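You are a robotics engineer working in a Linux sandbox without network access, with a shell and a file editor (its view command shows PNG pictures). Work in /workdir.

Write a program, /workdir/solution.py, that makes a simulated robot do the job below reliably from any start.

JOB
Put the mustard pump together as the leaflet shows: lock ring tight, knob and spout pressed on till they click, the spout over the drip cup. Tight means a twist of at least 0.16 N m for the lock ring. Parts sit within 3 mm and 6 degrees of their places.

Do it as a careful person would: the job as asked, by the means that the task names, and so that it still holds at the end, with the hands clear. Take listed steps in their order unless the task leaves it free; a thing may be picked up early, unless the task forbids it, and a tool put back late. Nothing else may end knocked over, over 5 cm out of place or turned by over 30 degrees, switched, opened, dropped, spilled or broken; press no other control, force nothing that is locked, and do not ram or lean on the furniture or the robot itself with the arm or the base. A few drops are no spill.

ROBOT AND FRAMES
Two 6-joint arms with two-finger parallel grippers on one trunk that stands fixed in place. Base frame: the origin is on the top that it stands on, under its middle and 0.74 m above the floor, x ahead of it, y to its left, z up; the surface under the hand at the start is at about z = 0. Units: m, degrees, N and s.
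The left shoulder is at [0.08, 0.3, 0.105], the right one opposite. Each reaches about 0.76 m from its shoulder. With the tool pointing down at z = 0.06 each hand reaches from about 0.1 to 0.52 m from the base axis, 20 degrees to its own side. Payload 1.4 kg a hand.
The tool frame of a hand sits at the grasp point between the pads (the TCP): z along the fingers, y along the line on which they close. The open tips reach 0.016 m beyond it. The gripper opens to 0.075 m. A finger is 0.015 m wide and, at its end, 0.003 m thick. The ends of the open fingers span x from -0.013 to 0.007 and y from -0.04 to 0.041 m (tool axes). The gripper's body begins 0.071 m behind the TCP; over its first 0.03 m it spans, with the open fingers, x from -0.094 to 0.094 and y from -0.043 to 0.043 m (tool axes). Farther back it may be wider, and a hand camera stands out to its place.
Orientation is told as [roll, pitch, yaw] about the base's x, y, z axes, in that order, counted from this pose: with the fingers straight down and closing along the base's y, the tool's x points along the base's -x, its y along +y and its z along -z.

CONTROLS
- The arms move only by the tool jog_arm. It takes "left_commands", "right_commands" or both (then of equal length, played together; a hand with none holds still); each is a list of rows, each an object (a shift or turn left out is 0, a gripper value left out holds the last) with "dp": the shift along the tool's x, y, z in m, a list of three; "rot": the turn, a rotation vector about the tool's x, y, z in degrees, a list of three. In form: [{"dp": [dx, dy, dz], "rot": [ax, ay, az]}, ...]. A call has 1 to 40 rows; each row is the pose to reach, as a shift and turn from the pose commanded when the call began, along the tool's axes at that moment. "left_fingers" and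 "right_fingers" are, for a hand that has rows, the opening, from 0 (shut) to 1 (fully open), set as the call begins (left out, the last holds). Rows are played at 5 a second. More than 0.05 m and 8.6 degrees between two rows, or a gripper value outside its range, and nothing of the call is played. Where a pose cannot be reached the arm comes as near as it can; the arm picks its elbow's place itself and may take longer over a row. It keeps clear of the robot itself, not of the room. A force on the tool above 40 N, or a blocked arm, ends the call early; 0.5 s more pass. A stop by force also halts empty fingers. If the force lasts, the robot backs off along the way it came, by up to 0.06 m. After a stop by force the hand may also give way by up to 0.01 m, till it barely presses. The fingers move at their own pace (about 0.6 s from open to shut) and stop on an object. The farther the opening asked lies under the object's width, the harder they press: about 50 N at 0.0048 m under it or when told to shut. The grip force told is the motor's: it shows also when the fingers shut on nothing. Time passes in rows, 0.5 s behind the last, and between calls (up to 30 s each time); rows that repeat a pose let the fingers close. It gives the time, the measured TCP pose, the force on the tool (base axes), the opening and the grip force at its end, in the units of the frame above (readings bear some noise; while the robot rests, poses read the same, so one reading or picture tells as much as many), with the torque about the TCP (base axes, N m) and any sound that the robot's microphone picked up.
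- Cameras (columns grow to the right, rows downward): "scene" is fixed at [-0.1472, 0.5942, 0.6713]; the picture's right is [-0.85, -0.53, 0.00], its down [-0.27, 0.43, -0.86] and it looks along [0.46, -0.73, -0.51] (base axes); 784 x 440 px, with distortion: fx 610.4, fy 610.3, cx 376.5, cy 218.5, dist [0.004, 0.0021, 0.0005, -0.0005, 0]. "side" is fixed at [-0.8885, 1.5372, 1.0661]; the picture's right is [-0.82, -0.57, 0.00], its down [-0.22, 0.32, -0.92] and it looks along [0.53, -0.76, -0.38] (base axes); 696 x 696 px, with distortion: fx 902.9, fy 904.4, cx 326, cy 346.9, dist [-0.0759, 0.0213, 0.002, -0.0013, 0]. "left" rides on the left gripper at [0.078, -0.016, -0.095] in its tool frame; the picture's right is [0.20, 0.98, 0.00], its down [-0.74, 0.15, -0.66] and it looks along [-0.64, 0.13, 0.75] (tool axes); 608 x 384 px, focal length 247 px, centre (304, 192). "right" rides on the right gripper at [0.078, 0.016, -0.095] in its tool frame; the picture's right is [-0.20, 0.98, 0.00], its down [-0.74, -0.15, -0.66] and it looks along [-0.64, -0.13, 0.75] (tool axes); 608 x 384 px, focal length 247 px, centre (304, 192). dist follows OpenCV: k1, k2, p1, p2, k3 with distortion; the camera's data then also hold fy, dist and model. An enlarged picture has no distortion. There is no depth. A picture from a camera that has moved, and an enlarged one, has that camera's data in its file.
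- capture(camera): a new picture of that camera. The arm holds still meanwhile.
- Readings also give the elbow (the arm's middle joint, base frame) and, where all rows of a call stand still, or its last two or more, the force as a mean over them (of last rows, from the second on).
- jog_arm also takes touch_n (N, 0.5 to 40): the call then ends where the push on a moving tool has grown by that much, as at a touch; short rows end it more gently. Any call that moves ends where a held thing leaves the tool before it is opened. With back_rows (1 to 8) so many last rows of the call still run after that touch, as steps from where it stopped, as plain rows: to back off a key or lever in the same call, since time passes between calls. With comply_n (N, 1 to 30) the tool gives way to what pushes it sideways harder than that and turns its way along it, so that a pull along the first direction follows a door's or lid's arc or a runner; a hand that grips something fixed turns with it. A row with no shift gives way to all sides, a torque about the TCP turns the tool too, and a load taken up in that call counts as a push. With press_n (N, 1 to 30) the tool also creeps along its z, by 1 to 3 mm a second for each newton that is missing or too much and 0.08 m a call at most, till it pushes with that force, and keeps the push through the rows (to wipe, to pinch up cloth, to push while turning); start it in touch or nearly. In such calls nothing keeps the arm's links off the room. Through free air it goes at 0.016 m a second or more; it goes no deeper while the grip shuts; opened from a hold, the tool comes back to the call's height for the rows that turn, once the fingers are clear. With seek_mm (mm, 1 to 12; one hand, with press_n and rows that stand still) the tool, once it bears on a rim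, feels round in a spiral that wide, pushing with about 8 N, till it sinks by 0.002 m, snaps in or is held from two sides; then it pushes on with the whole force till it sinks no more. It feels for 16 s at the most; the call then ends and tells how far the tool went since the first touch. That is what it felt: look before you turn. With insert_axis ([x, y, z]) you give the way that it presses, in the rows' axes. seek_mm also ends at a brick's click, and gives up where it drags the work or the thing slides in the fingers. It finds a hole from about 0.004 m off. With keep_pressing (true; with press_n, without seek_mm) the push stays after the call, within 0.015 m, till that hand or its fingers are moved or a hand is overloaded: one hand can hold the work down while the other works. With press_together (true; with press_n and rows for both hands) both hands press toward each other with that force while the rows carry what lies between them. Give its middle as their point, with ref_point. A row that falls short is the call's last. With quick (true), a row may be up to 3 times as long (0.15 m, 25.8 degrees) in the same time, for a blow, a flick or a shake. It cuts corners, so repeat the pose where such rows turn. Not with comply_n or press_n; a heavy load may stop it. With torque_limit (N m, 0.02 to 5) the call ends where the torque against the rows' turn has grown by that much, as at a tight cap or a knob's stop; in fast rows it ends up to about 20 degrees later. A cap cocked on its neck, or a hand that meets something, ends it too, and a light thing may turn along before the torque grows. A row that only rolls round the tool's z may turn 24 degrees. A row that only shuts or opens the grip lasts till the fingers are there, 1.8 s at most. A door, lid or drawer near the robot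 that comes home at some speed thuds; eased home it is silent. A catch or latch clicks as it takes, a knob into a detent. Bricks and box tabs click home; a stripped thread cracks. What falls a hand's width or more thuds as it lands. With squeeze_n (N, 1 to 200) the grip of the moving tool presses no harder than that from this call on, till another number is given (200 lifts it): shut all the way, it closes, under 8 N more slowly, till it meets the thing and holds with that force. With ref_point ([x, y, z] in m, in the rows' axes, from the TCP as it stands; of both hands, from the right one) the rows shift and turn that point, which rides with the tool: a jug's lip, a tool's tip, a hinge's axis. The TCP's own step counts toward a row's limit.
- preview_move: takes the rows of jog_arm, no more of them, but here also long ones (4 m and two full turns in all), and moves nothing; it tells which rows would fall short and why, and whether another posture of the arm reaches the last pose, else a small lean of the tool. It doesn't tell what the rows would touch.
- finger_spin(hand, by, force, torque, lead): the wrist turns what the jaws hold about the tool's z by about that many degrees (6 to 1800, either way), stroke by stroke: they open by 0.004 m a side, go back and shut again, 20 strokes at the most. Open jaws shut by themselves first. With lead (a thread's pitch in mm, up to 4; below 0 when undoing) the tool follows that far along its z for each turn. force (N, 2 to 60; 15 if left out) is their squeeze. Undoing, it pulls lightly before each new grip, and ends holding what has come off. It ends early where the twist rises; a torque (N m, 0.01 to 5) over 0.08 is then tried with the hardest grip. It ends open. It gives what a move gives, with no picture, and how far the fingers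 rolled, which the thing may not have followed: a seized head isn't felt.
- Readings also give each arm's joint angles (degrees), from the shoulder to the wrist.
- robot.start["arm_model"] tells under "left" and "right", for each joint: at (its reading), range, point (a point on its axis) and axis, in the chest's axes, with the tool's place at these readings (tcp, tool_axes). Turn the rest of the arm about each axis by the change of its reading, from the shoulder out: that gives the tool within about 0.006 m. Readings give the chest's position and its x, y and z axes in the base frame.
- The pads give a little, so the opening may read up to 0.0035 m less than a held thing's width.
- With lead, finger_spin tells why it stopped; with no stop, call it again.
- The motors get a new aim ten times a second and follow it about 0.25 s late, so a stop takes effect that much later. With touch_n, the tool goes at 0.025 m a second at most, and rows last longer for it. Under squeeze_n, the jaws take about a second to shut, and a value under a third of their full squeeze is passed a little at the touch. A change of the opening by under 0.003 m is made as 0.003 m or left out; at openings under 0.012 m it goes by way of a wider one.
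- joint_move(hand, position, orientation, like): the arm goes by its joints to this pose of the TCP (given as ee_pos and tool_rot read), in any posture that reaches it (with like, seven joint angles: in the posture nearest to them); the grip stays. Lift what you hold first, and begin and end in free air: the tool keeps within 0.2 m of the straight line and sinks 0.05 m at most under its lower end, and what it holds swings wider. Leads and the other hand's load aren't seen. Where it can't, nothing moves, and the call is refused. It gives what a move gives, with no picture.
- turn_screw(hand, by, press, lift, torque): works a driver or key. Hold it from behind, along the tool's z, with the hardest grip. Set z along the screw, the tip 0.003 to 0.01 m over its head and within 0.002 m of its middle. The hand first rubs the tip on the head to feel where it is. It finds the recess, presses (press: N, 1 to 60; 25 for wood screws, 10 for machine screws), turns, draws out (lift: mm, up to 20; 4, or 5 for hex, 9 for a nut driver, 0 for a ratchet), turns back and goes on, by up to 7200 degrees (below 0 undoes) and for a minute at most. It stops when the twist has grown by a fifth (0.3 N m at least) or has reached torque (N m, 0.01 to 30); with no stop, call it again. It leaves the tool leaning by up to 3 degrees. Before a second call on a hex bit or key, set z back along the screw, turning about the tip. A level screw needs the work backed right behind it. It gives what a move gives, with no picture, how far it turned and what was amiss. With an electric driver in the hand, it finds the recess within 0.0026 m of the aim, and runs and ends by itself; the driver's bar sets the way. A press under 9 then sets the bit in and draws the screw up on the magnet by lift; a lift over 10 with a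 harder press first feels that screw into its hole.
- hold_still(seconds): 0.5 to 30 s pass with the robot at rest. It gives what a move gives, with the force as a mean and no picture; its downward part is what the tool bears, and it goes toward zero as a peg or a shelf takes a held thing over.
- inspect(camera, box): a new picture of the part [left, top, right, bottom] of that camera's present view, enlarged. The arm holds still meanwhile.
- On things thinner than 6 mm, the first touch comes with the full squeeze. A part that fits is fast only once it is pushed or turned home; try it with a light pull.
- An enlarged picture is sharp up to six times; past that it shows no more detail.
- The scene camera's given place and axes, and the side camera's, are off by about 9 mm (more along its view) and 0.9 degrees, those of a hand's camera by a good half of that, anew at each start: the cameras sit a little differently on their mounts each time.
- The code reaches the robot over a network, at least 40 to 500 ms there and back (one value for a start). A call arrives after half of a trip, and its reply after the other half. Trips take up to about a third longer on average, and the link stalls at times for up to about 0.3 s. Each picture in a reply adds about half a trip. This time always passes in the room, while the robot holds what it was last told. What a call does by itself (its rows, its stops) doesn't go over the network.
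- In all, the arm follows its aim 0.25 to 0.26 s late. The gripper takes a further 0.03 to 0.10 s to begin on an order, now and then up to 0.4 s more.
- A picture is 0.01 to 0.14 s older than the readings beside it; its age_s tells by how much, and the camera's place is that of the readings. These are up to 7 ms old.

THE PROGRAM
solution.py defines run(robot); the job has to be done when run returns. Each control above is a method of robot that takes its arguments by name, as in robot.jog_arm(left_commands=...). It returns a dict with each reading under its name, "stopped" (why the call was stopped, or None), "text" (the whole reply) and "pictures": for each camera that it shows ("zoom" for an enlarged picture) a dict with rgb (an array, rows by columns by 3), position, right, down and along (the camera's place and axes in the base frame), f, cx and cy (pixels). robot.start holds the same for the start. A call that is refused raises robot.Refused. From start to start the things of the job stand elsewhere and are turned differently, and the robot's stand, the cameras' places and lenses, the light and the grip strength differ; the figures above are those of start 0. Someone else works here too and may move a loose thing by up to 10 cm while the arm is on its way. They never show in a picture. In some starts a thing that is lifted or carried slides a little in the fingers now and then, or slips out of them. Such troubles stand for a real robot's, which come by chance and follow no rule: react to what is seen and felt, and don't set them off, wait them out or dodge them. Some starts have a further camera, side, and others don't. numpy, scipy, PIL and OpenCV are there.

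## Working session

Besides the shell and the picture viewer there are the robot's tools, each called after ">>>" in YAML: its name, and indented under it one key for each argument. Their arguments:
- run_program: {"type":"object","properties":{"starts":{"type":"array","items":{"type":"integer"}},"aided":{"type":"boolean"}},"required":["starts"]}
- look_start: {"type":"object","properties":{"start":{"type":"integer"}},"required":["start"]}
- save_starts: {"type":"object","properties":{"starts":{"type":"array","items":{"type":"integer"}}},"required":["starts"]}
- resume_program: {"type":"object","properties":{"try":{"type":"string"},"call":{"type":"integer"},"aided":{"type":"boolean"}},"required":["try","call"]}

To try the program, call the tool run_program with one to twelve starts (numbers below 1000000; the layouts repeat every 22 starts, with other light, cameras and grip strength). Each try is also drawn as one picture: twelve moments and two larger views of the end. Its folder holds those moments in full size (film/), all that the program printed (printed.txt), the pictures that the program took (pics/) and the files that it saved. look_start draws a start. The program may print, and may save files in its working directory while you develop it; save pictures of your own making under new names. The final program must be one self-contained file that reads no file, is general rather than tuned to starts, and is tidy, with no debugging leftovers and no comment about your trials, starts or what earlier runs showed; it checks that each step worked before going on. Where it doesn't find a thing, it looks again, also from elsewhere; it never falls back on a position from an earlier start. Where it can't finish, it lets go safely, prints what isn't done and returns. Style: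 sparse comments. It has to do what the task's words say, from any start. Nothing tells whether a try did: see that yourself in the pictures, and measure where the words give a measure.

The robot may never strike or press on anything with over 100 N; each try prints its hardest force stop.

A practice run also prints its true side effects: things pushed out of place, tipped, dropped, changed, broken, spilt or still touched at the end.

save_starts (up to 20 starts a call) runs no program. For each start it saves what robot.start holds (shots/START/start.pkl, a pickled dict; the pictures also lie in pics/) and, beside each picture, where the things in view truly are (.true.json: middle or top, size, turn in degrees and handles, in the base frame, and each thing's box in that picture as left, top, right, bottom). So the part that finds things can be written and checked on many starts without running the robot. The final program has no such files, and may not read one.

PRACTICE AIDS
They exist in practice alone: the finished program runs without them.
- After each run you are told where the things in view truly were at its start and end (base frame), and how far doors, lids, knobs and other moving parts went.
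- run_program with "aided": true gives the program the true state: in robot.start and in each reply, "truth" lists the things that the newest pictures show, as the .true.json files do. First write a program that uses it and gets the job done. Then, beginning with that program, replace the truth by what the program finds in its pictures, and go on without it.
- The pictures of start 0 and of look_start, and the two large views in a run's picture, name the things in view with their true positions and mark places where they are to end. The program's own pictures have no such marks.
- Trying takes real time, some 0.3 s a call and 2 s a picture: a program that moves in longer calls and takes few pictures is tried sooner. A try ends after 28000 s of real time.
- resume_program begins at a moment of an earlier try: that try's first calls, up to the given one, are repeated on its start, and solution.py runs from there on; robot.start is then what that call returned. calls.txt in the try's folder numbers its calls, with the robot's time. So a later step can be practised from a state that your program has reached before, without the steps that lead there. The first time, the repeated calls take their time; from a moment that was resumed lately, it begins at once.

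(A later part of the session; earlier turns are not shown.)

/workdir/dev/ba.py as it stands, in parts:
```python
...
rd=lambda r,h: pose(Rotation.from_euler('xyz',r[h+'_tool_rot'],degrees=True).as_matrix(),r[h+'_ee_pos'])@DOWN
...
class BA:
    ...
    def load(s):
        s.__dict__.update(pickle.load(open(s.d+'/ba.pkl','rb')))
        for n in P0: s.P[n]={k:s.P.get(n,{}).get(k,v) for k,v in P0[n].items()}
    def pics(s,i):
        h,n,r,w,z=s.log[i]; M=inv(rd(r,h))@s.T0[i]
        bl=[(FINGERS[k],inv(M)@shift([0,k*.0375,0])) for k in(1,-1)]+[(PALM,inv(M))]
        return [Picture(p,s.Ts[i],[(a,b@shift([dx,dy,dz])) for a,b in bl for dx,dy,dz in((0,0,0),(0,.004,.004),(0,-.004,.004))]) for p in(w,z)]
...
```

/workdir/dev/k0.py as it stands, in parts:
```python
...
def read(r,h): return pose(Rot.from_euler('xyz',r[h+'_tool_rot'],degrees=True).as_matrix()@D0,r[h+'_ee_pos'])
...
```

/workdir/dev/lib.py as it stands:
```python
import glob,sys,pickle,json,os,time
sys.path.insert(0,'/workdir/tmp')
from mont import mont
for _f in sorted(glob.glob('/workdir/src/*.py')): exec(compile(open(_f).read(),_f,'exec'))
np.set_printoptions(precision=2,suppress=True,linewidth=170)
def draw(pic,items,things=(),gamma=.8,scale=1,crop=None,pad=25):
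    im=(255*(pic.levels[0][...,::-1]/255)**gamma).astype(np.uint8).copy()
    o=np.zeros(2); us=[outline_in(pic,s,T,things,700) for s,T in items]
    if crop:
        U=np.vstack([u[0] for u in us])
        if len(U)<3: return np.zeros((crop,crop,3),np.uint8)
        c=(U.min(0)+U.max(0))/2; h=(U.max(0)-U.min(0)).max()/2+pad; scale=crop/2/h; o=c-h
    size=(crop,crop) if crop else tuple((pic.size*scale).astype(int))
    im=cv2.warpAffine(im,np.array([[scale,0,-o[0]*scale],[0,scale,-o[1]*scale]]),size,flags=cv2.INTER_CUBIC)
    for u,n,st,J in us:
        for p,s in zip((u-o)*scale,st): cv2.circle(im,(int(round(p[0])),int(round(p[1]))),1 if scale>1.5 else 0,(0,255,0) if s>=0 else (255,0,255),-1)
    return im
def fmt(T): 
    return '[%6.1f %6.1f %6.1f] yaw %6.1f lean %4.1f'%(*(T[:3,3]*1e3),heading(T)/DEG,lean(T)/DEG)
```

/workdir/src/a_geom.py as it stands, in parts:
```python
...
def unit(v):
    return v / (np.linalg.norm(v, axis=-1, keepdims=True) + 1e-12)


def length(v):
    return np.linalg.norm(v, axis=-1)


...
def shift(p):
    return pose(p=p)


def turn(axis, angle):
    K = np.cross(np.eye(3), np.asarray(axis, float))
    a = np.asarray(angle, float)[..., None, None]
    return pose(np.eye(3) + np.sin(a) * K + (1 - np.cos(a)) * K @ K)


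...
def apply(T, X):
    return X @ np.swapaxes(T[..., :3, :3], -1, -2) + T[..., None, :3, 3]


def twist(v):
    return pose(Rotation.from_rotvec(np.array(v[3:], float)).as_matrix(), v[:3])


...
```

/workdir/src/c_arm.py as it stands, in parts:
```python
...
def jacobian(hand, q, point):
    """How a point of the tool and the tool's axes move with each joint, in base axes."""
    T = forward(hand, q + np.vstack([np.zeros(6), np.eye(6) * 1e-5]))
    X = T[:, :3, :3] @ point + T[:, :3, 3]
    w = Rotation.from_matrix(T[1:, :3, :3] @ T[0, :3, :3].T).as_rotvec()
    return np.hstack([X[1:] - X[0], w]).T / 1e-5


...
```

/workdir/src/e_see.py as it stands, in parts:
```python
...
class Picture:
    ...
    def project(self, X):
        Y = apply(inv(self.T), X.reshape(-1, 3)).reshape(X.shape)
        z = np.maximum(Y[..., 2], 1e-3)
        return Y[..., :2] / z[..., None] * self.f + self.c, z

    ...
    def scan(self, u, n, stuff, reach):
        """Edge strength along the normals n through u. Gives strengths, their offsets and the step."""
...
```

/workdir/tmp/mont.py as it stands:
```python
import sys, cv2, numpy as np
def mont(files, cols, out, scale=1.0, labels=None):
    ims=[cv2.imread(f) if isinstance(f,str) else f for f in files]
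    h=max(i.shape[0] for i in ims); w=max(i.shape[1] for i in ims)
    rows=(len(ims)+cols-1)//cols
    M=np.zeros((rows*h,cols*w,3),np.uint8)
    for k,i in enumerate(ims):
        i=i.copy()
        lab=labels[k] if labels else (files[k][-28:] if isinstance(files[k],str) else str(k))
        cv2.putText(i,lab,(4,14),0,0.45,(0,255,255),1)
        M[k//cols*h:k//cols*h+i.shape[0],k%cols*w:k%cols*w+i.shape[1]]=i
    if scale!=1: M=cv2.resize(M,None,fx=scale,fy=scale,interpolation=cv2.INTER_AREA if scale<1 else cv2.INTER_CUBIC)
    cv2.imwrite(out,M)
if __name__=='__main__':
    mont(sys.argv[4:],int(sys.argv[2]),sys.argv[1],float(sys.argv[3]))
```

>>> run_program:
  starts: [8,4,0]
  aided: true

```text
start 8: the program ran to its end; ended at 49 s after 36 calls; force stops 0; side effects: pump well is still touched; picture: runs/012_start8/film.png
truly, at the start (base frame, m): drip cup middle [0.5, -0.253, 0.028], turned 50.0 degrees; pump lid middle [0.474, 0.06, 0.029], turned 174.0 degrees; pump barrel middle [0.244, -0.065, 0.076], turned -144.0 degrees; valve ball middle [0.29, -0.32, 0.03], turned 90.0 degrees; pump spring middle [0.39, -0.08, 0.057], turned -90.0 degrees; pump plunger middle [0.506, -0.386, 0.052], turned 144.0 degrees; lock ring middle [0.24, -0.385, 0.024], turned 164.0 degrees; pump knob middle [0.467, -0.467, 0.028], turned -142.0 degrees; pump spout middle [0.361, -0.442, 0.021], turned -105.0 degrees; red napkin middle [0.481, 0.276, 0.018], its own corners [[0.499, 0.269, 0.008], [0.533, 0.195, 0.01], [0.459, 0.161, 0.001], [0.379, 0.378, 0.001]], 33% lying open; blue peg tin middle [0.27, 0.34, 0.015], turned -90.0 degrees; clothes peg middle [0.26, 0.245, 0.006], turned -90.0 degrees; mustard well middle [0.34, -0.207,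 0.077], turned -89.0 degrees; blue drying board middle [0.375, -0.205, 0.019], turned -90.0 degrees; green fry carton middle [0.37, 0.54, 0.012], turned -90.0 degrees; yellow t-shirt middle [0.341, -0.682, 0.032], its own corners (two of the hem, then the upper outer ends) [[0.345, -0.761, 0.001], [0.337, -0.689, 0.001], [0.439, -0.633, 0.001], [0.264, -0.737, 0.001]], the middle of its top edge [0.363, -0.598, 0.005], 21% lying open
truly, at the end (base frame, m): drip cup middle [0.5, -0.253, 0.028], turned 50.0 degrees; pump lid middle [0.474, 0.06, 0.029], turned 174.0 degrees; pump barrel middle [0.244, -0.065, 0.076], turned -144.0 degrees; valve ball middle [0.29, -0.32, 0.03], turned 90.0 degrees; pump spring middle [0.39, -0.08, 0.057], turned -90.0 degrees; pump plunger middle [0.506, -0.386, 0.052], turned 144.0 degrees; lock ring middle [0.24, -0.385, 0.024], turned 164.0 degrees; pump knob middle [0.467, -0.467, 0.028], turned -142.0 degrees; pump spout middle [0.361, -0.442, 0.021], turned -105.0 degrees; mustard well middle [0.34, -0.207, 0.077], turned -89.0 degrees; blue drying board middle [0.375, -0.205, 0.019], turned -90.0 degrees; blue peg tin middle [0.27, 0.34, 0.015], turned -90.0 degrees; red napkin middle [0.481, 0.276, 0.018], its own corners [[0.499, 0.269, 0.008], [0.533, 0.195, 0.01], [0.459, 0.161, 0.001], [0.379, 0.378, 0.001]], 33% lying open; clothes peg middle [0.26, 0.245, 0.006], turned -90.0 degrees; pump leaflet middle [0.649, -0.239, 0.133], turned -90.0 degrees; green fry carton middle [0.37, 0.54, 0.012], turned -90.0 degrees

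start 4: the program ran to its end; ended at 56 s after 36 calls; force stops 0; side effects: pump well is still touched; picture: runs/012_start4/film.png
truly, at the start (base frame, m): drip cup middle [0.307, -0.457, 0.028], turned 60.0 degrees; pump lid middle [0.311, 0.02, 0.029], turned 90.0 degrees; pump barrel middle [0.178, -0.083, 0.076], turned 45.0 degrees; valve ball middle [0.24, -0.32, 0.03], turned 90.0 degrees; pump spring middle [0.34, -0.08, 0.057], turned -90.0 degrees; pump plunger middle [0.462, -0.361, 0.052], turned 38.0 degrees; lock ring middle [0.232, -0.462, 0.024], turned 103.0 degrees; pump knob middle [0.381, -0.589, 0.016], turned -144.0 degrees; pump spout middle [0.316, -0.314, 0.021], turned -76.0 degrees; red napkin middle [0.431, 0.276, 0.018], its own corners [[0.449, 0.269, 0.008], [0.483, 0.195, 0.01], [0.409, 0.161, 0.001], [0.329, 0.378, 0.001]], 33% lying open; yellow t-shirt middle [0.291, -0.682, 0.032], its own corners (two of the hem, then the upper outer ends) [[0.295, -0.761, 0.001], [0.287, -0.689, 0.001], [0.389, -0.633, 0.001], [0.214, -0.737, 0.001]], the middle of its top edge [0.313, -0.598, 0.005], 21% lying open; blue peg tin middle [0.22, 0.34, 0.015], turned -90.0 degrees; clothes peg middle [0.21, 0.245, 0.006], turned -90.0 degrees; green fry carton middle [0.32, 0.54, 0.012], turned -90.0 degrees; red fry carton middle [0.16, 0.54, 0.012], turned -90.0 degrees; mustard well middle [0.29, -0.205, 0.077], turned -90.0 degrees
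truly, at the end (base frame, m): drip cup middle [0.307, -0.457, 0.028], turned 60.0 degrees; pump lid middle [0.311, 0.02, 0.029], turned 90.0 degrees; pump barrel middle [0.178, -0.083, 0.076], turned 45.0 degrees; valve ball middle [0.24, -0.32, 0.03], turned 90.0 degrees; pump spring middle [0.34, -0.08, 0.057], turned -90.0 degrees; pump plunger middle [0.462, -0.361, 0.052], turned 38.0 degrees; lock ring middle [0.232, -0.462, 0.024], turned 103.0 degrees; pump knob middle [0.381, -0.589, 0.016], turned -144.0 degrees; pump spout middle [0.316, -0.314, 0.021], turned -76.0 degrees; mustard well middle [0.29, -0.206, 0.077], turned -90.0 degrees; red napkin middle [0.431, 0.276, 0.018], its own corners [[0.449, 0.269, 0.008], [0.483, 0.195, 0.01], [0.409, 0.161, 0.001], [0.329, 0.378, 0.001]], 33% lying open; blue drying board middle [0.325, -0.205, 0.019], turned -90.0 degrees; blue peg tin middle [0.22, 0.34, 0.015], turned -90.0 degrees; clothes peg middle [0.21, 0.245, 0.006], turned -90.0 degrees; pump leaflet middle [0.61, -0.236, 0.133], turned -89.0 degrees; green fry carton middle [0.32, 0.54, 0.012], turned -90.0 degrees
truly, parts that move: pizza box lid flap turns from 90 (shut) to 0 (open) degrees: 0 at the start, 0 to 0 on the way, 0 at the end

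start 0: the program ran to its end; ended at 52 s after 36 calls; force stops 0; side effects: none; picture: runs/012_start0/film.png
truly, at the start (base frame, m): drip cup middle [0.52, -0.547, 0.028], turned 23.0 degrees; pump lid middle [0.395, 0.022, 0.029], turned 61.0 degrees; pump barrel middle [0.256, -0.085, 0.076], turned -9.0 degrees; valve ball middle [0.29, -0.37, 0.03], turned 91.0 degrees; pump spring middle [0.39, -0.13, 0.057], turned -90.0 degrees; pump plunger middle [0.429, -0.513, 0.052], turned 129.0 degrees; lock ring middle [0.255, -0.438, 0.024], turned -122.0 degrees; pump knob middle [0.335, -0.55, 0.028], turned -51.0 degrees; pump spout middle [0.391, -0.375, 0.021], turned -79.0 degrees; red napkin middle [0.481, 0.226, 0.018], its own corners [[0.499, 0.219, 0.008], [0.533, 0.145, 0.01], [0.459, 0.111, 0.001], [0.379, 0.328, 0.001]], 33% lying open; blue peg tin middle [0.27, 0.29, 0.015], turned -90.0 degrees; clothes peg middle [0.26, 0.195, 0.006], turned -90.0 degrees; green fry carton middle [0.37, 0.49, 0.012], turned -90.0 degrees; yellow t-shirt middle [0.341, -0.732, 0.032], its own corners (two of the hem, then the upper outer ends) [[0.345, -0.811, 0.001], [0.337, -0.739, 0.001], [0.439, -0.683, 0.001], [0.264, -0.787, 0.001]], the middle of its top edge [0.363, -0.648, 0.005], 21% lying open; red fry carton middle [0.21, 0.49, 0.012], turned -90.0 degrees; pizza box lid flap middle [0.285, 0.575, 0.002], turned to 0.0 degrees (shut 90.0, open 0.0)
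truly, at the end (base frame, m): drip cup middle [0.52, -0.547, 0.028], turned 23.0 degrees; pump lid middle [0.395, 0.022, 0.029], turned 61.0 degrees; pump barrel middle [0.256, -0.085, 0.076], turned -9.0 degrees; valve ball middle [0.29, -0.37, 0.03], turned 91.0 degrees; pump spring middle [0.39, -0.13, 0.057], turned -90.0 degrees; pump plunger middle [0.429, -0.513, 0.052], turned 129.0 degrees; lock ring middle [0.255, -0.438, 0.024], turned -122.0 degrees; pump knob middle [0.335, -0.55, 0.028], turned -51.0 degrees; pump spout middle [0.391, -0.375, 0.021], turned -79.0 degrees; mustard well middle [0.343, -0.258, 0.077], turned -88.0 degrees; blue drying board middle [0.375, -0.255, 0.019], turned -90.0 degrees; blue peg tin middle [0.27, 0.29, 0.015], turned -90.0 degrees; red napkin middle [0.481, 0.226, 0.018], its own corners [[0.499, 0.219, 0.008], [0.533, 0.145, 0.01], [0.459, 0.111, 0.001], [0.379, 0.328, 0.001]], 33% lying open; clothes peg middle [0.26, 0.195, 0.006], turned -90.0 degrees; green fry carton middle [0.37, 0.49, 0.012], turned -90.0 degrees; red fry carton middle [0.21, 0.49, 0.012], turned -90.0 degrees
truly, parts that move: pizza box lid flap turns from 90 (shut) to 0 (open) degrees: 0 at the start, 0 to 0 on the way, 0 at the end
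```

```bash
cd /workdir && cat > dev/t7.py <<'E'
exec(open('/workdir/dev/lib.py').read())
ims=[]
for s in (8,4,0):
    log,st=pickle.load(open(f'runs/012_start{s}/log.pkl','rb'))
    E=np.array([a-q for a,q,f,t in st]); tau=np.array([jacobian('right',q,np.zeros(3)).T@np.r_[f,t] for a,q,f,t in st])
    print([ '%.1f (%.2f) c%.2f'%(-np.polyfit(E[:,j],tau[:,j],1)[0],np.polyfit(E[:,j],tau[:,j],1)[1],np.corrcoef(E[:,j],tau[:,j])[0,1]) for j in range(6)],E.mean(0)/DEG)
    if s==8: ims=[(255*(l[2]['rgb'][::-1,::-1,::-1]/255)**.6).astype(np.uint8) for l in log]; print([l[1][l[0]+'_finger_gap'] for l in log])
mont([ims[i] for i in (0,1,3,4,5,7)],3,'tmp/a.png')
E
python dev/t7.py
```

```text
['54.1 (0.01) c-0.97', '-7.4 (0.18) c0.18', '108.5 (-0.37) c-0.86', '35.5 (0.12) c-0.58', '12.5 (0.04) c-0.77', '8.1 (0.01) c-0.90'] [-0.08  0.03 -0.33  0.04  0.35 -0.06]
[0.0, 0.0221, 0.045, 0.075, 0.0, 0.0221, 0.045, 0.075]
['56.3 (-0.05) c-0.95', '-7.1 (0.16) c0.14', '100.9 (-0.43) c-0.88', '32.0 (0.00) c-0.49', '8.7 (0.00) c-0.66', '9.6 (-0.01) c-0.88'] [-0.11 -0.08 -0.31  0.03  0.09 -0.02]
['33.2 (-0.08) c-0.81', '-5.3 (0.06) c0.12', '104.1 (-0.21) c-0.92', '38.1 (-0.09) c-0.51', '-2.1 (0.07) c0.14', '6.1 (-0.02) c-0.69'] [ 0.01 -0.01 -0.13 -0.09 -0.15  0.08]
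```

View /workdir/tmp/a.png

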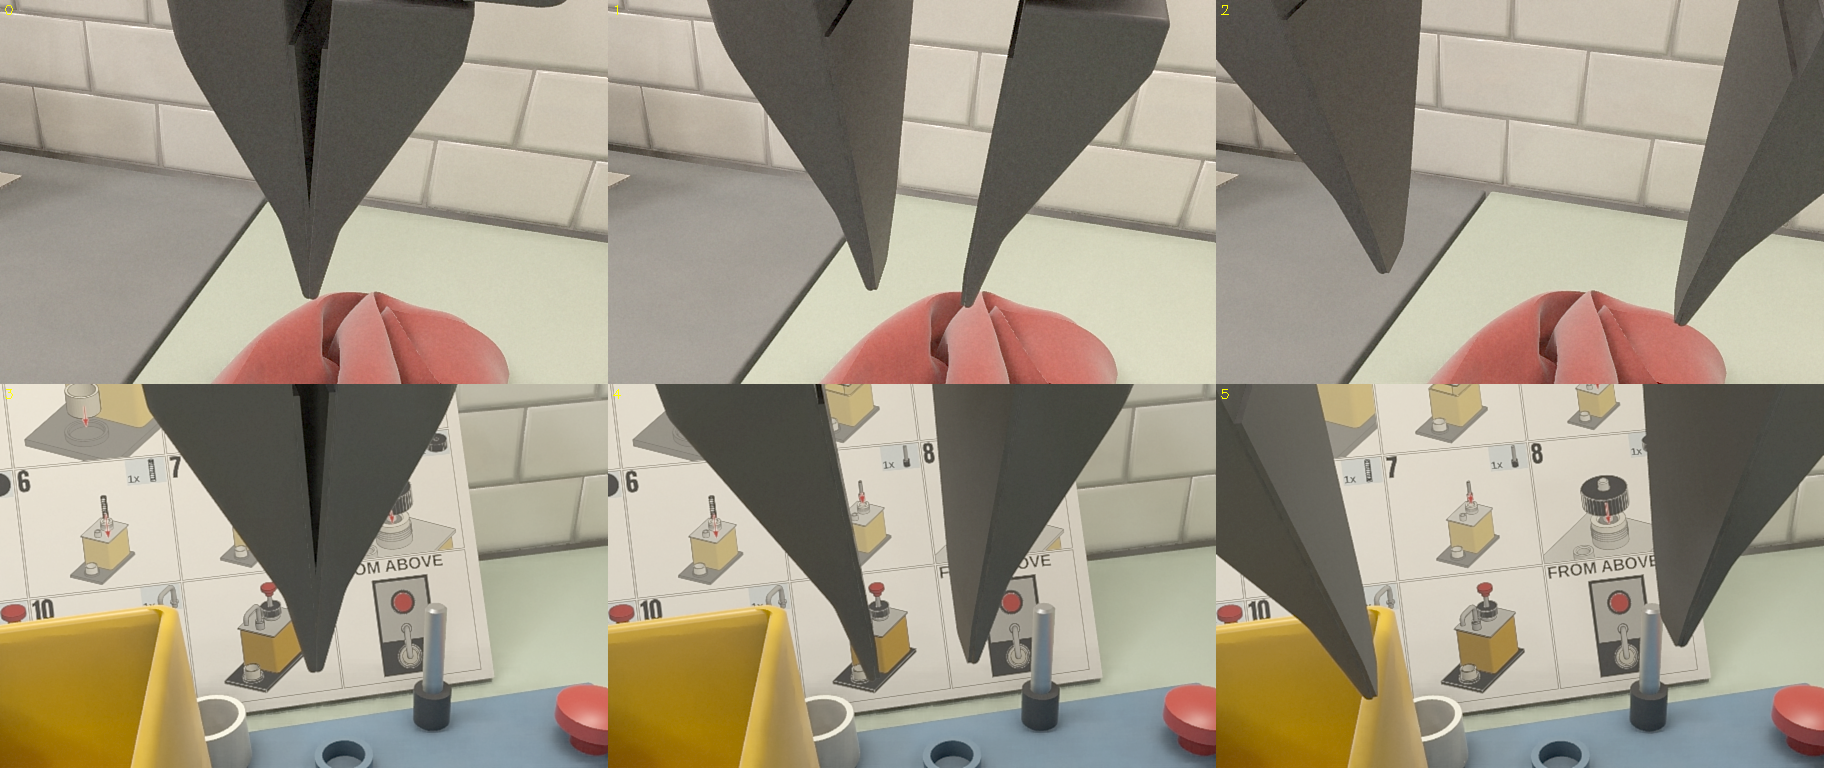

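```bash
cd /workdir && cat > dev/f1.py <<'E'
exec(open('/workdir/dev/ba.py').read())
b=BA('runs/011_start8'); b.load()
views=[]; keys=[]
for s in (8,4,0):
    log,st=pickle.load(open(f'runs/012_start{s}/log.pkl','rb'))
    for h,r,p in log:
        if r[h+'_finger_gap']>.04 or r[h+'_finger_gap']<.01: P=Picture(p); views.append(((s,h),r[h+'_finger_gap'],inv(rd(r,h))@P.T,P))
for f in sorted(glob.glob('shots/*/start.pkl')):
    r=pickle.load(open(f,'rb')); s=int(f.split('/')[1])
    for h in SIDE: P=Picture(r['pictures'][h]); views.append(((s,h),.075,inv(rd(r,h))@P.T,P))
keys=sorted({v[0] for v in views}); mt={k:np.zeros(6) for k in keys}
for h in SIDE: mt[8,h]=b.cal[h][6:].copy()
def back(v,x,y,plane,val):
    k,g,M,P=v; C=M@twist(mt[k]); d=C[:3,:3]@np.r_[(P.size-1-[x,y]-P.c)/P.f,1]; return (C[:3,3]+d*(val-C[plane,3])/d[plane])*1e3
v=views[0]
for xy in ((305,297),(319,296),(283,228),(340,230),(182,58),(465,65),(310,200),(290,60),(328,60)): print(xy,back(v,*xy,0,.006))
v=views[2]
for xy in ((1388-1216,272),(1403-1216,243),(1420-1216,10)): print(xy,back(v,*xy,1,.0375),back(v,*xy,1,-.0375))
for xy in ((1380-1216,272),(1335-1216,195),(1217-1216,55)): print(xy,back(v,*xy,0,.006))
pickle.dump((views,keys,mt),open('tmp/f.pkl','wb')) if 0 else 0
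print(views[0][2],views[3][2])
E
python dev/f1.py
```

```text
(305, 297) [ 6.    0.66 14.16]
(319, 296) [ 6.   -3.01 12.64]
(283, 228) [  6.     5.46 -10.95]
(340, 230) [  6.    -7.39 -13.24]
(182, 58) [  6.    21.68 -50.21]
(465, 65) [  6.   -25.22 -54.86]
(310, 200) [  6.    -0.74 -20.93]
(290, 60) [  6.     2.55 -52.22]
(328, 60) [  6.    -3.79 -53.02]
(172, 272) [ 4.76 37.5  14.63] [ 112.26  -37.5  -139.58]
(187, 243) [-6.3  37.5  15.13] [ 116.17  -37.5  -139.76]
(204, 10) [-43.03  37.5  -34.52] [ 129.17  -37.5  -122.19]
(164, 272) [ 6.   39.02 13.49]
(119, 195) [  6.    43.9  -13.78]
(1, 55) [  6.    57.71 -46.74]
[[ 0.2  -0.74 -0.64  0.08]
 [ 0.98  0.15  0.13 -0.02]
 [ 0.   -0.66  0.75 -0.09]
 [ 0.    0.    0.    1.  ]] [[-0.2  -0.74 -0.64  0.08]
 [ 0.98 -0.15 -0.13  0.02]
 [ 0.   -0.66  0.75 -0.09]
 [ 0.    0.    0.    1.  ]]
```

```bash
cd /workdir && cat > dev/f2.py <<'E'
exec(open('/workdir/dev/f1.py').read().split("def back")[0])
# vertices: tip inner, tip outer, kink, shoulder, back tip, back far
V=np.array([(6,0,14),(6,1.8,13.5),(6,6.4,-12),(6,21,-48),(-6.3,0,15),(-40,0,-30)],float)
sig=np.array([(1,.05,1),(1,1,1),(2,2,3),(3,3,.01),(1,.1,1),(3,1,.01)])
V0=V.copy()
segs=[(1,2,(0,1,0),14),(2,3,(0,1,0),16),(4,5,(-1,0,0),20),(0,1,(.3,0,1),3),(0,4,(0,-1,1),5)]
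def pts(V,gap):
    X=[];N=[];Tn=[];W=[]
    for a,c,n,m in segs:
        if gap<.04 and c>=4: continue
        t=np.linspace(0,1,2*m+1)[1::2]
        for s in (1,-1):
            w=np.zeros((m,6)); w[:,a]=1-t; w[:,c]=t; f=np.array([1,s,1])
            X.append((w@V*MM+[0,gap/2,0])*f); N.append(np.tile(np.array(n)*f,(m,1))); Tn.append(np.tile(unit(V[c]-V[a])*f,(m,1))); W.append((w[:,:,None]*f*MM).reshape(m,18))
    return [np.vstack(x) for x in (X,N,Tn,W)]
for tolmm in (5,5,4,3,2,2,1.5,1,1,.6,.4,.3,.2,.2):
    n=6*len(keys)+18; H=np.zeros((n,n)); g=np.zeros(n); sc=[]
    def add(cols,J,e,w=1): H[np.ix_(cols,cols)]+=(J.T*w)@J; g[cols]+=(J.T*w)@e
    for k,gap,M,P in views:
        C=M@twist(mt[k]); X,N,Tn,W=pts(V,gap); nv=unit(np.cross(Tn,X-C[:3,3])); nv*=np.sign((nv*N).sum(1))[:,None]
        Y=(X-C[:3,3])@C[:3,:3]; nn=unit((nv@C[:3,:3])[:,:2]); pc=np.c_[nn,-(nn*Y[:,:2]).sum(1)/Y[:,2]]*P.f/Y[:,2:]; pl=pc@C[:3,:3].T
        u=Y[:,:2]/Y[:,2:]*P.f+P.c; tol=np.hypot(.4,tolmm*MM*np.median(length(pl)))
        sg,off,step=P.scan(u,nn,np.ones(len(u),int),3*tol); j=(sg*np.exp(-.5*(off/tol/1.5)**2)).argmax(1)[:,None]
        e=np.take_along_axis(off,j,1)[:,0]; s_=np.take_along_axis(sg,j,1)[:,0]; w=s_/(1+(e/tol)**2)**2/tol**2
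        add(np.r_[6*keys.index(k)+np.arange(6),n-18+np.arange(18)],np.c_[-pc,-np.cross(Y,pc),W*np.tile(pl,6)],e,w); sc.append((s_*np.exp(-.5*(e/tol)**2)).mean())
    for i,k in enumerate(keys):
        W=np.diag([1/.003]*3+[1/(.3*DEG)]*3); add(6*i+np.arange(6),W,-W@mt[k])
    W=np.diag(1/sig.ravel()*(1 if tolmm<3 else 30)); add(n-18+np.arange(18),W,W@(V0-V).ravel())
    d=np.linalg.solve(H,g)
    for i,k in enumerate(keys): mt[k]+=d[6*i:6*i+6]
    V+=d[-18:].reshape(6,3)
print(V); print(np.array(sc))
A=np.array([mt[k] for k in keys])/([MM]*3+[DEG]*3); print(A.mean(0),A.std(0))
for h in SIDE: print(mt[8,h]/([MM]*3+[DEG]*3),b.cal[h][6:]/([MM]*3+[DEG]*3))
ims=[]
for k,gap,M,P in [views[i] for i in (0,2,5,8,11,30)]:
    P.T=M@twist(mt[k]); im=(255*(P.levels[0][...,::-1]/255)**.6).astype(np.uint8).copy()
    for p in P.project(pts(V,gap)[0])[0]: cv2.circle(im,(int(p[0]*16),int(p[1]*16)),14,(0,255,0),-1,cv2.LINE_AA,4)
    ims.append(im[::-1,::-1].copy())
mont(ims,3,'tmp/a.png')
E
python dev/f2.py
```

```text
[[  4.71  -0.04  15.8 ]
 [  6.16   1.85  13.98]
 [  6.64   6.4  -12.98]
 [  7.05  20.72 -48.  ]
 [ -6.97  -0.49  14.2 ]
 [-43.75   1.05 -30.  ]]
[0.85 0.37 0.68 0.77 0.47 0.48 0.71 0.43 0.66 0.71 0.4  0.64 0.75 0.41 0.75 0.54 0.47 0.57 0.68 0.8  0.85 0.83 0.84 0.76 0.83 0.82 0.85 0.87 0.88 0.83 0.84 0.83 0.87
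 0.85 0.86 0.84 0.85 0.79 0.85 0.81 0.34 0.84 0.83 0.78 0.8  0.83 0.42 0.36 0.86 0.84 0.81 0.85 0.83 0.88 0.4  0.76 0.81 0.71]
[-0.18  0.07 -0.5   0.03  0.01  0.04] [3.07 3.2  5.15 0.33 0.21 0.28]
[ 0.36 -1.72 -5.38  0.52 -0.22 -0.38] [-0.26 -1.51 -8.4   0.5  -0.25 -0.27]
[-1.7  -6.31  0.86  0.26  0.3   0.3 ] [-2.01 -1.87 -4.62  0.21  0.23 -0.1 ]
```

View /workdir/tmp/a.png

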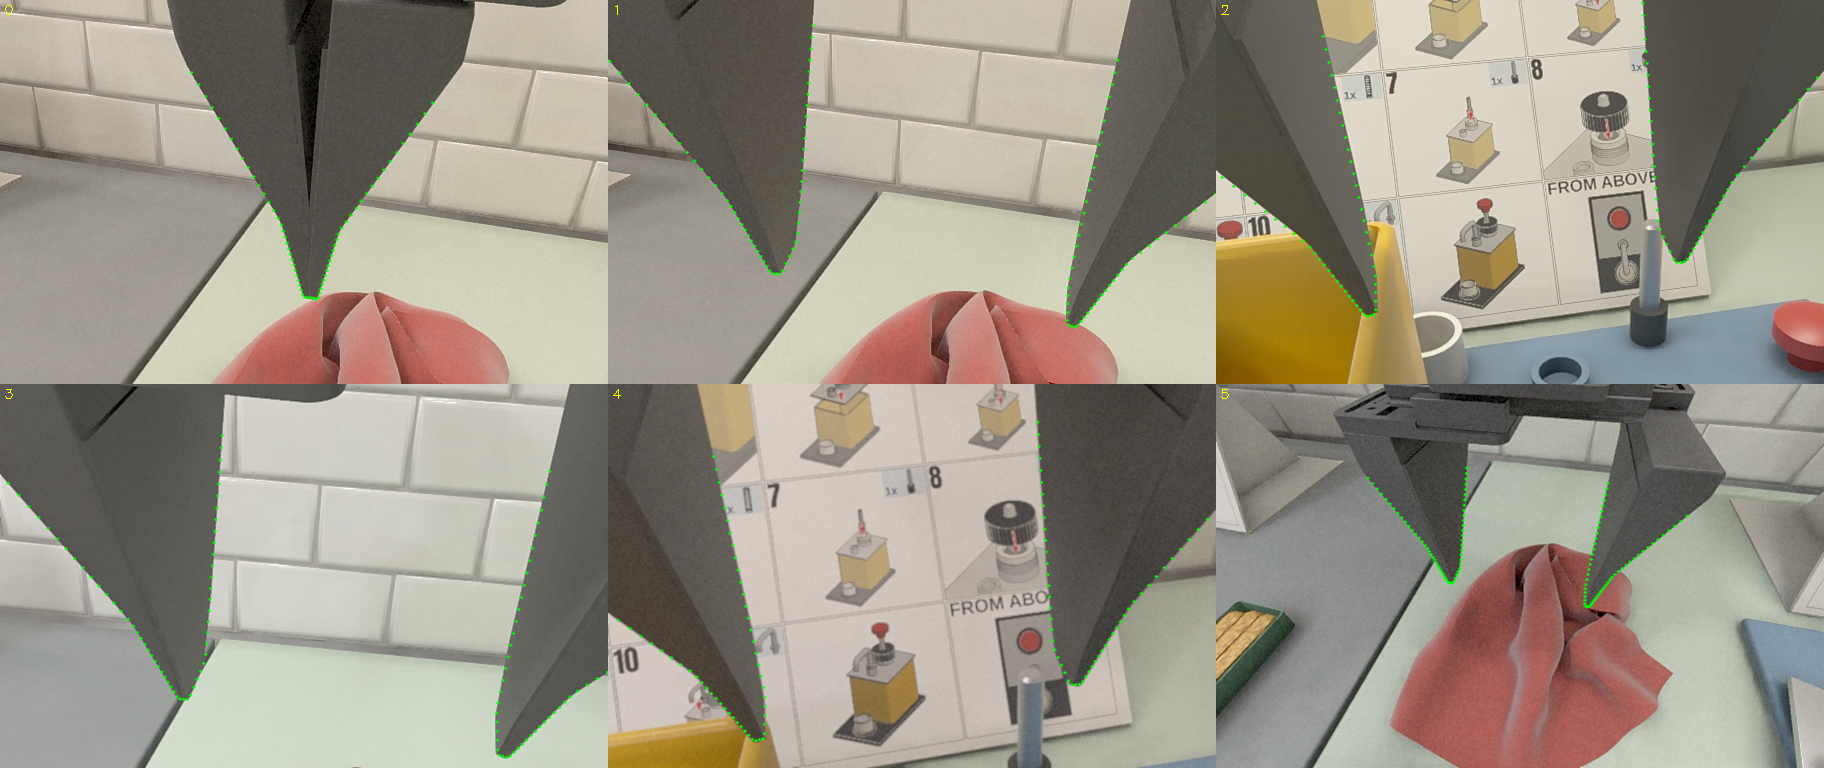

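```bash
cd /workdir && cat >> dev/f2.py <<'E'
ims=[]
for k,gap,M,P in [views[i] for i in (1,3,4,5,7,10)]:
    P.T=M@twist(mt[k]); im=(255*(P.levels[0][...,::-1]/255)**.6).astype(np.uint8).copy()
    for p in P.project(pts(V,gap)[0])[0]: cv2.circle(im,(int(p[0]*16),int(p[1]*16)),14,(0,255,0),-1,cv2.LINE_AA,4)
    ims.append(im[::-1,::-1].copy())
mont(ims,3,'tmp/a.png')
E
python dev/f2.py >/dev/null
```

```text
(no output)
```

View /workdir/tmp/a.png

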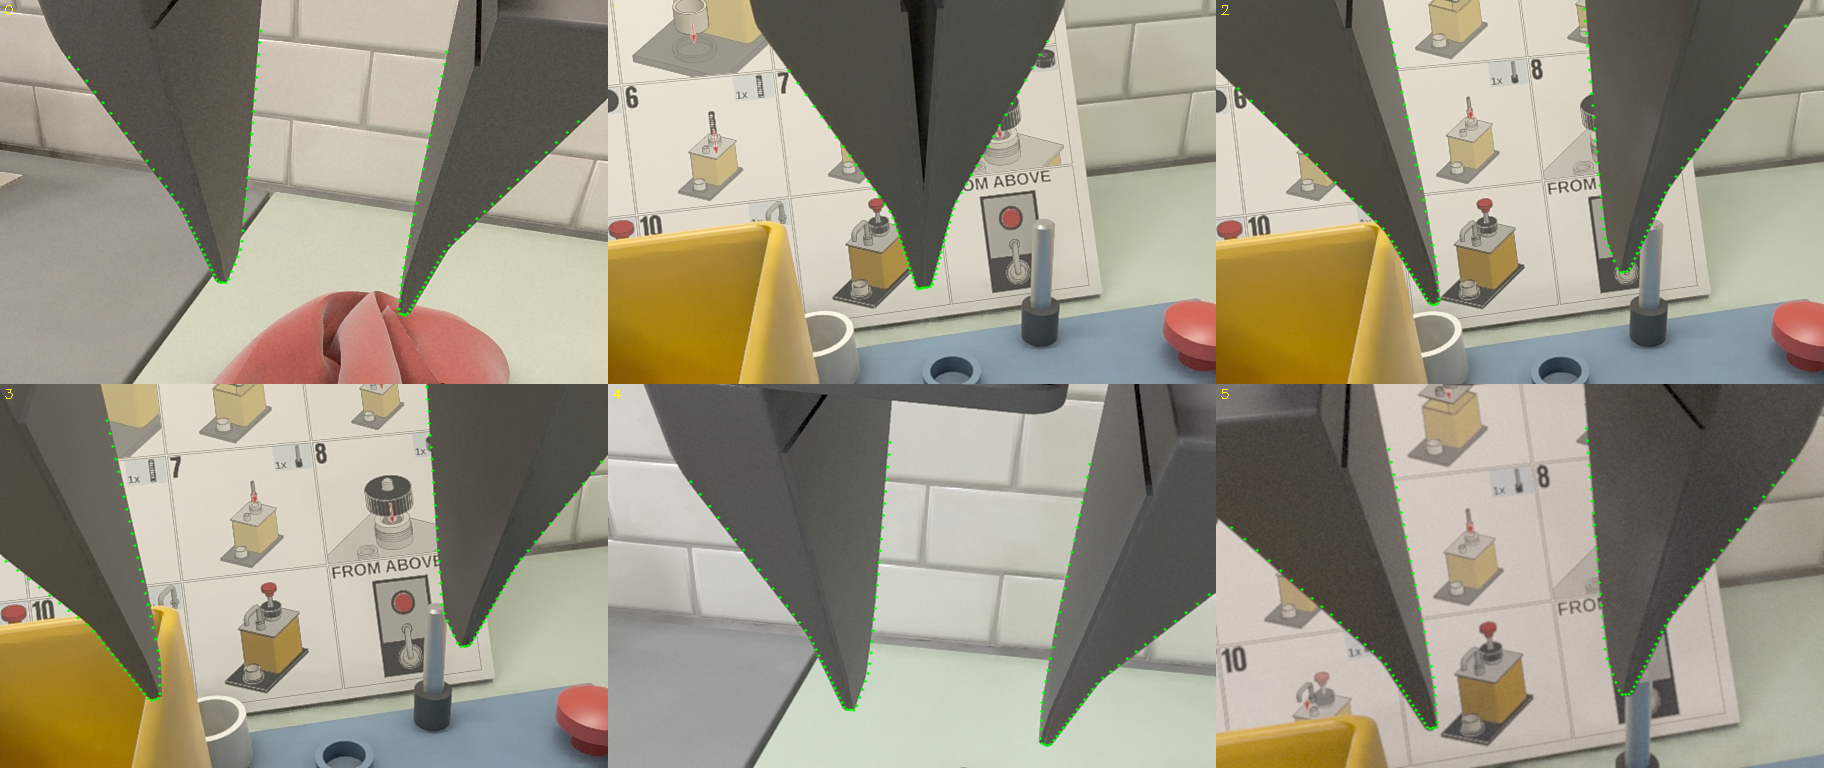

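```bash
cd /workdir && cat > dev/m6.py <<'E'
exec(open('/workdir/dev/ba.py').read())
b=BA('runs/011_start8'); b.load()
def side(i,P,h0,h1,w,res=6):
    p=b.pics(i)[1]; v=p.T[:3,3]-P; az=np.arctan2(v[1],v[0]); T=shift(P)@turn(EZ,az); print(i,'az',az/DEG,'dist',length(v[:2]),'height',v[2])
    X,Y=np.meshgrid(np.arange(-w,w,1/res),np.arange(h1,h0,-1/res)); u=p.project(apply(T,np.c_[0*X.ravel(),X.ravel(),Y.ravel()]*MM))[0].reshape(X.shape+(2,)).astype(np.float32)
    im=cv2.remap((255*(p.levels[0][...,::-1]/255)**.7).astype(np.uint8),u,None,cv2.INTER_CUBIC)
    for x in range(-200,200,10):
        if -w<x<w: cv2.line(im,(int((x+w)*res),0),(int((x+w)*res),im.shape[0]),(255,0,0) if x else (0,0,255),1)
        if h0<x<h1: cv2.line(im,(0,int((h1-x)*res)),(20,int((h1-x)*res)),(255,0,0) if x else (0,0,255),2)
    return im
S=np.array([.39,-.08,.012])
mont([side(i,S,0,100,18,8) for i in (24,31,28)]+[side(28,b.T['barrel'][:3,3],-5,95,18,8),side(10,b.T['plunger'][:3,3],-5,95,18,8),side(2,b.T['knob'][:3,3],-5,45,22,8)],6,'tmp/a.png')
E
python dev/m6.py
```

```text
24 az 86.64512105734411 dist 0.21319799971313413 height 0.08417262275107014
31 az -157.56106979550233 dist 0.2369525290502821 height 0.19028098750721045
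28 az 125.08186925848074 dist 0.2908705002185797 height 0.09657360070620086
28 az 95.45989943546013 dist 0.22384843377788652 height 0.09657055826222756
10 az -161.15859669435926 dist 0.23868143818621002 height 0.06439184096689635
2 az -175.58337629124463 dist 0.2947699064479454 height 0.06074558515216945
```

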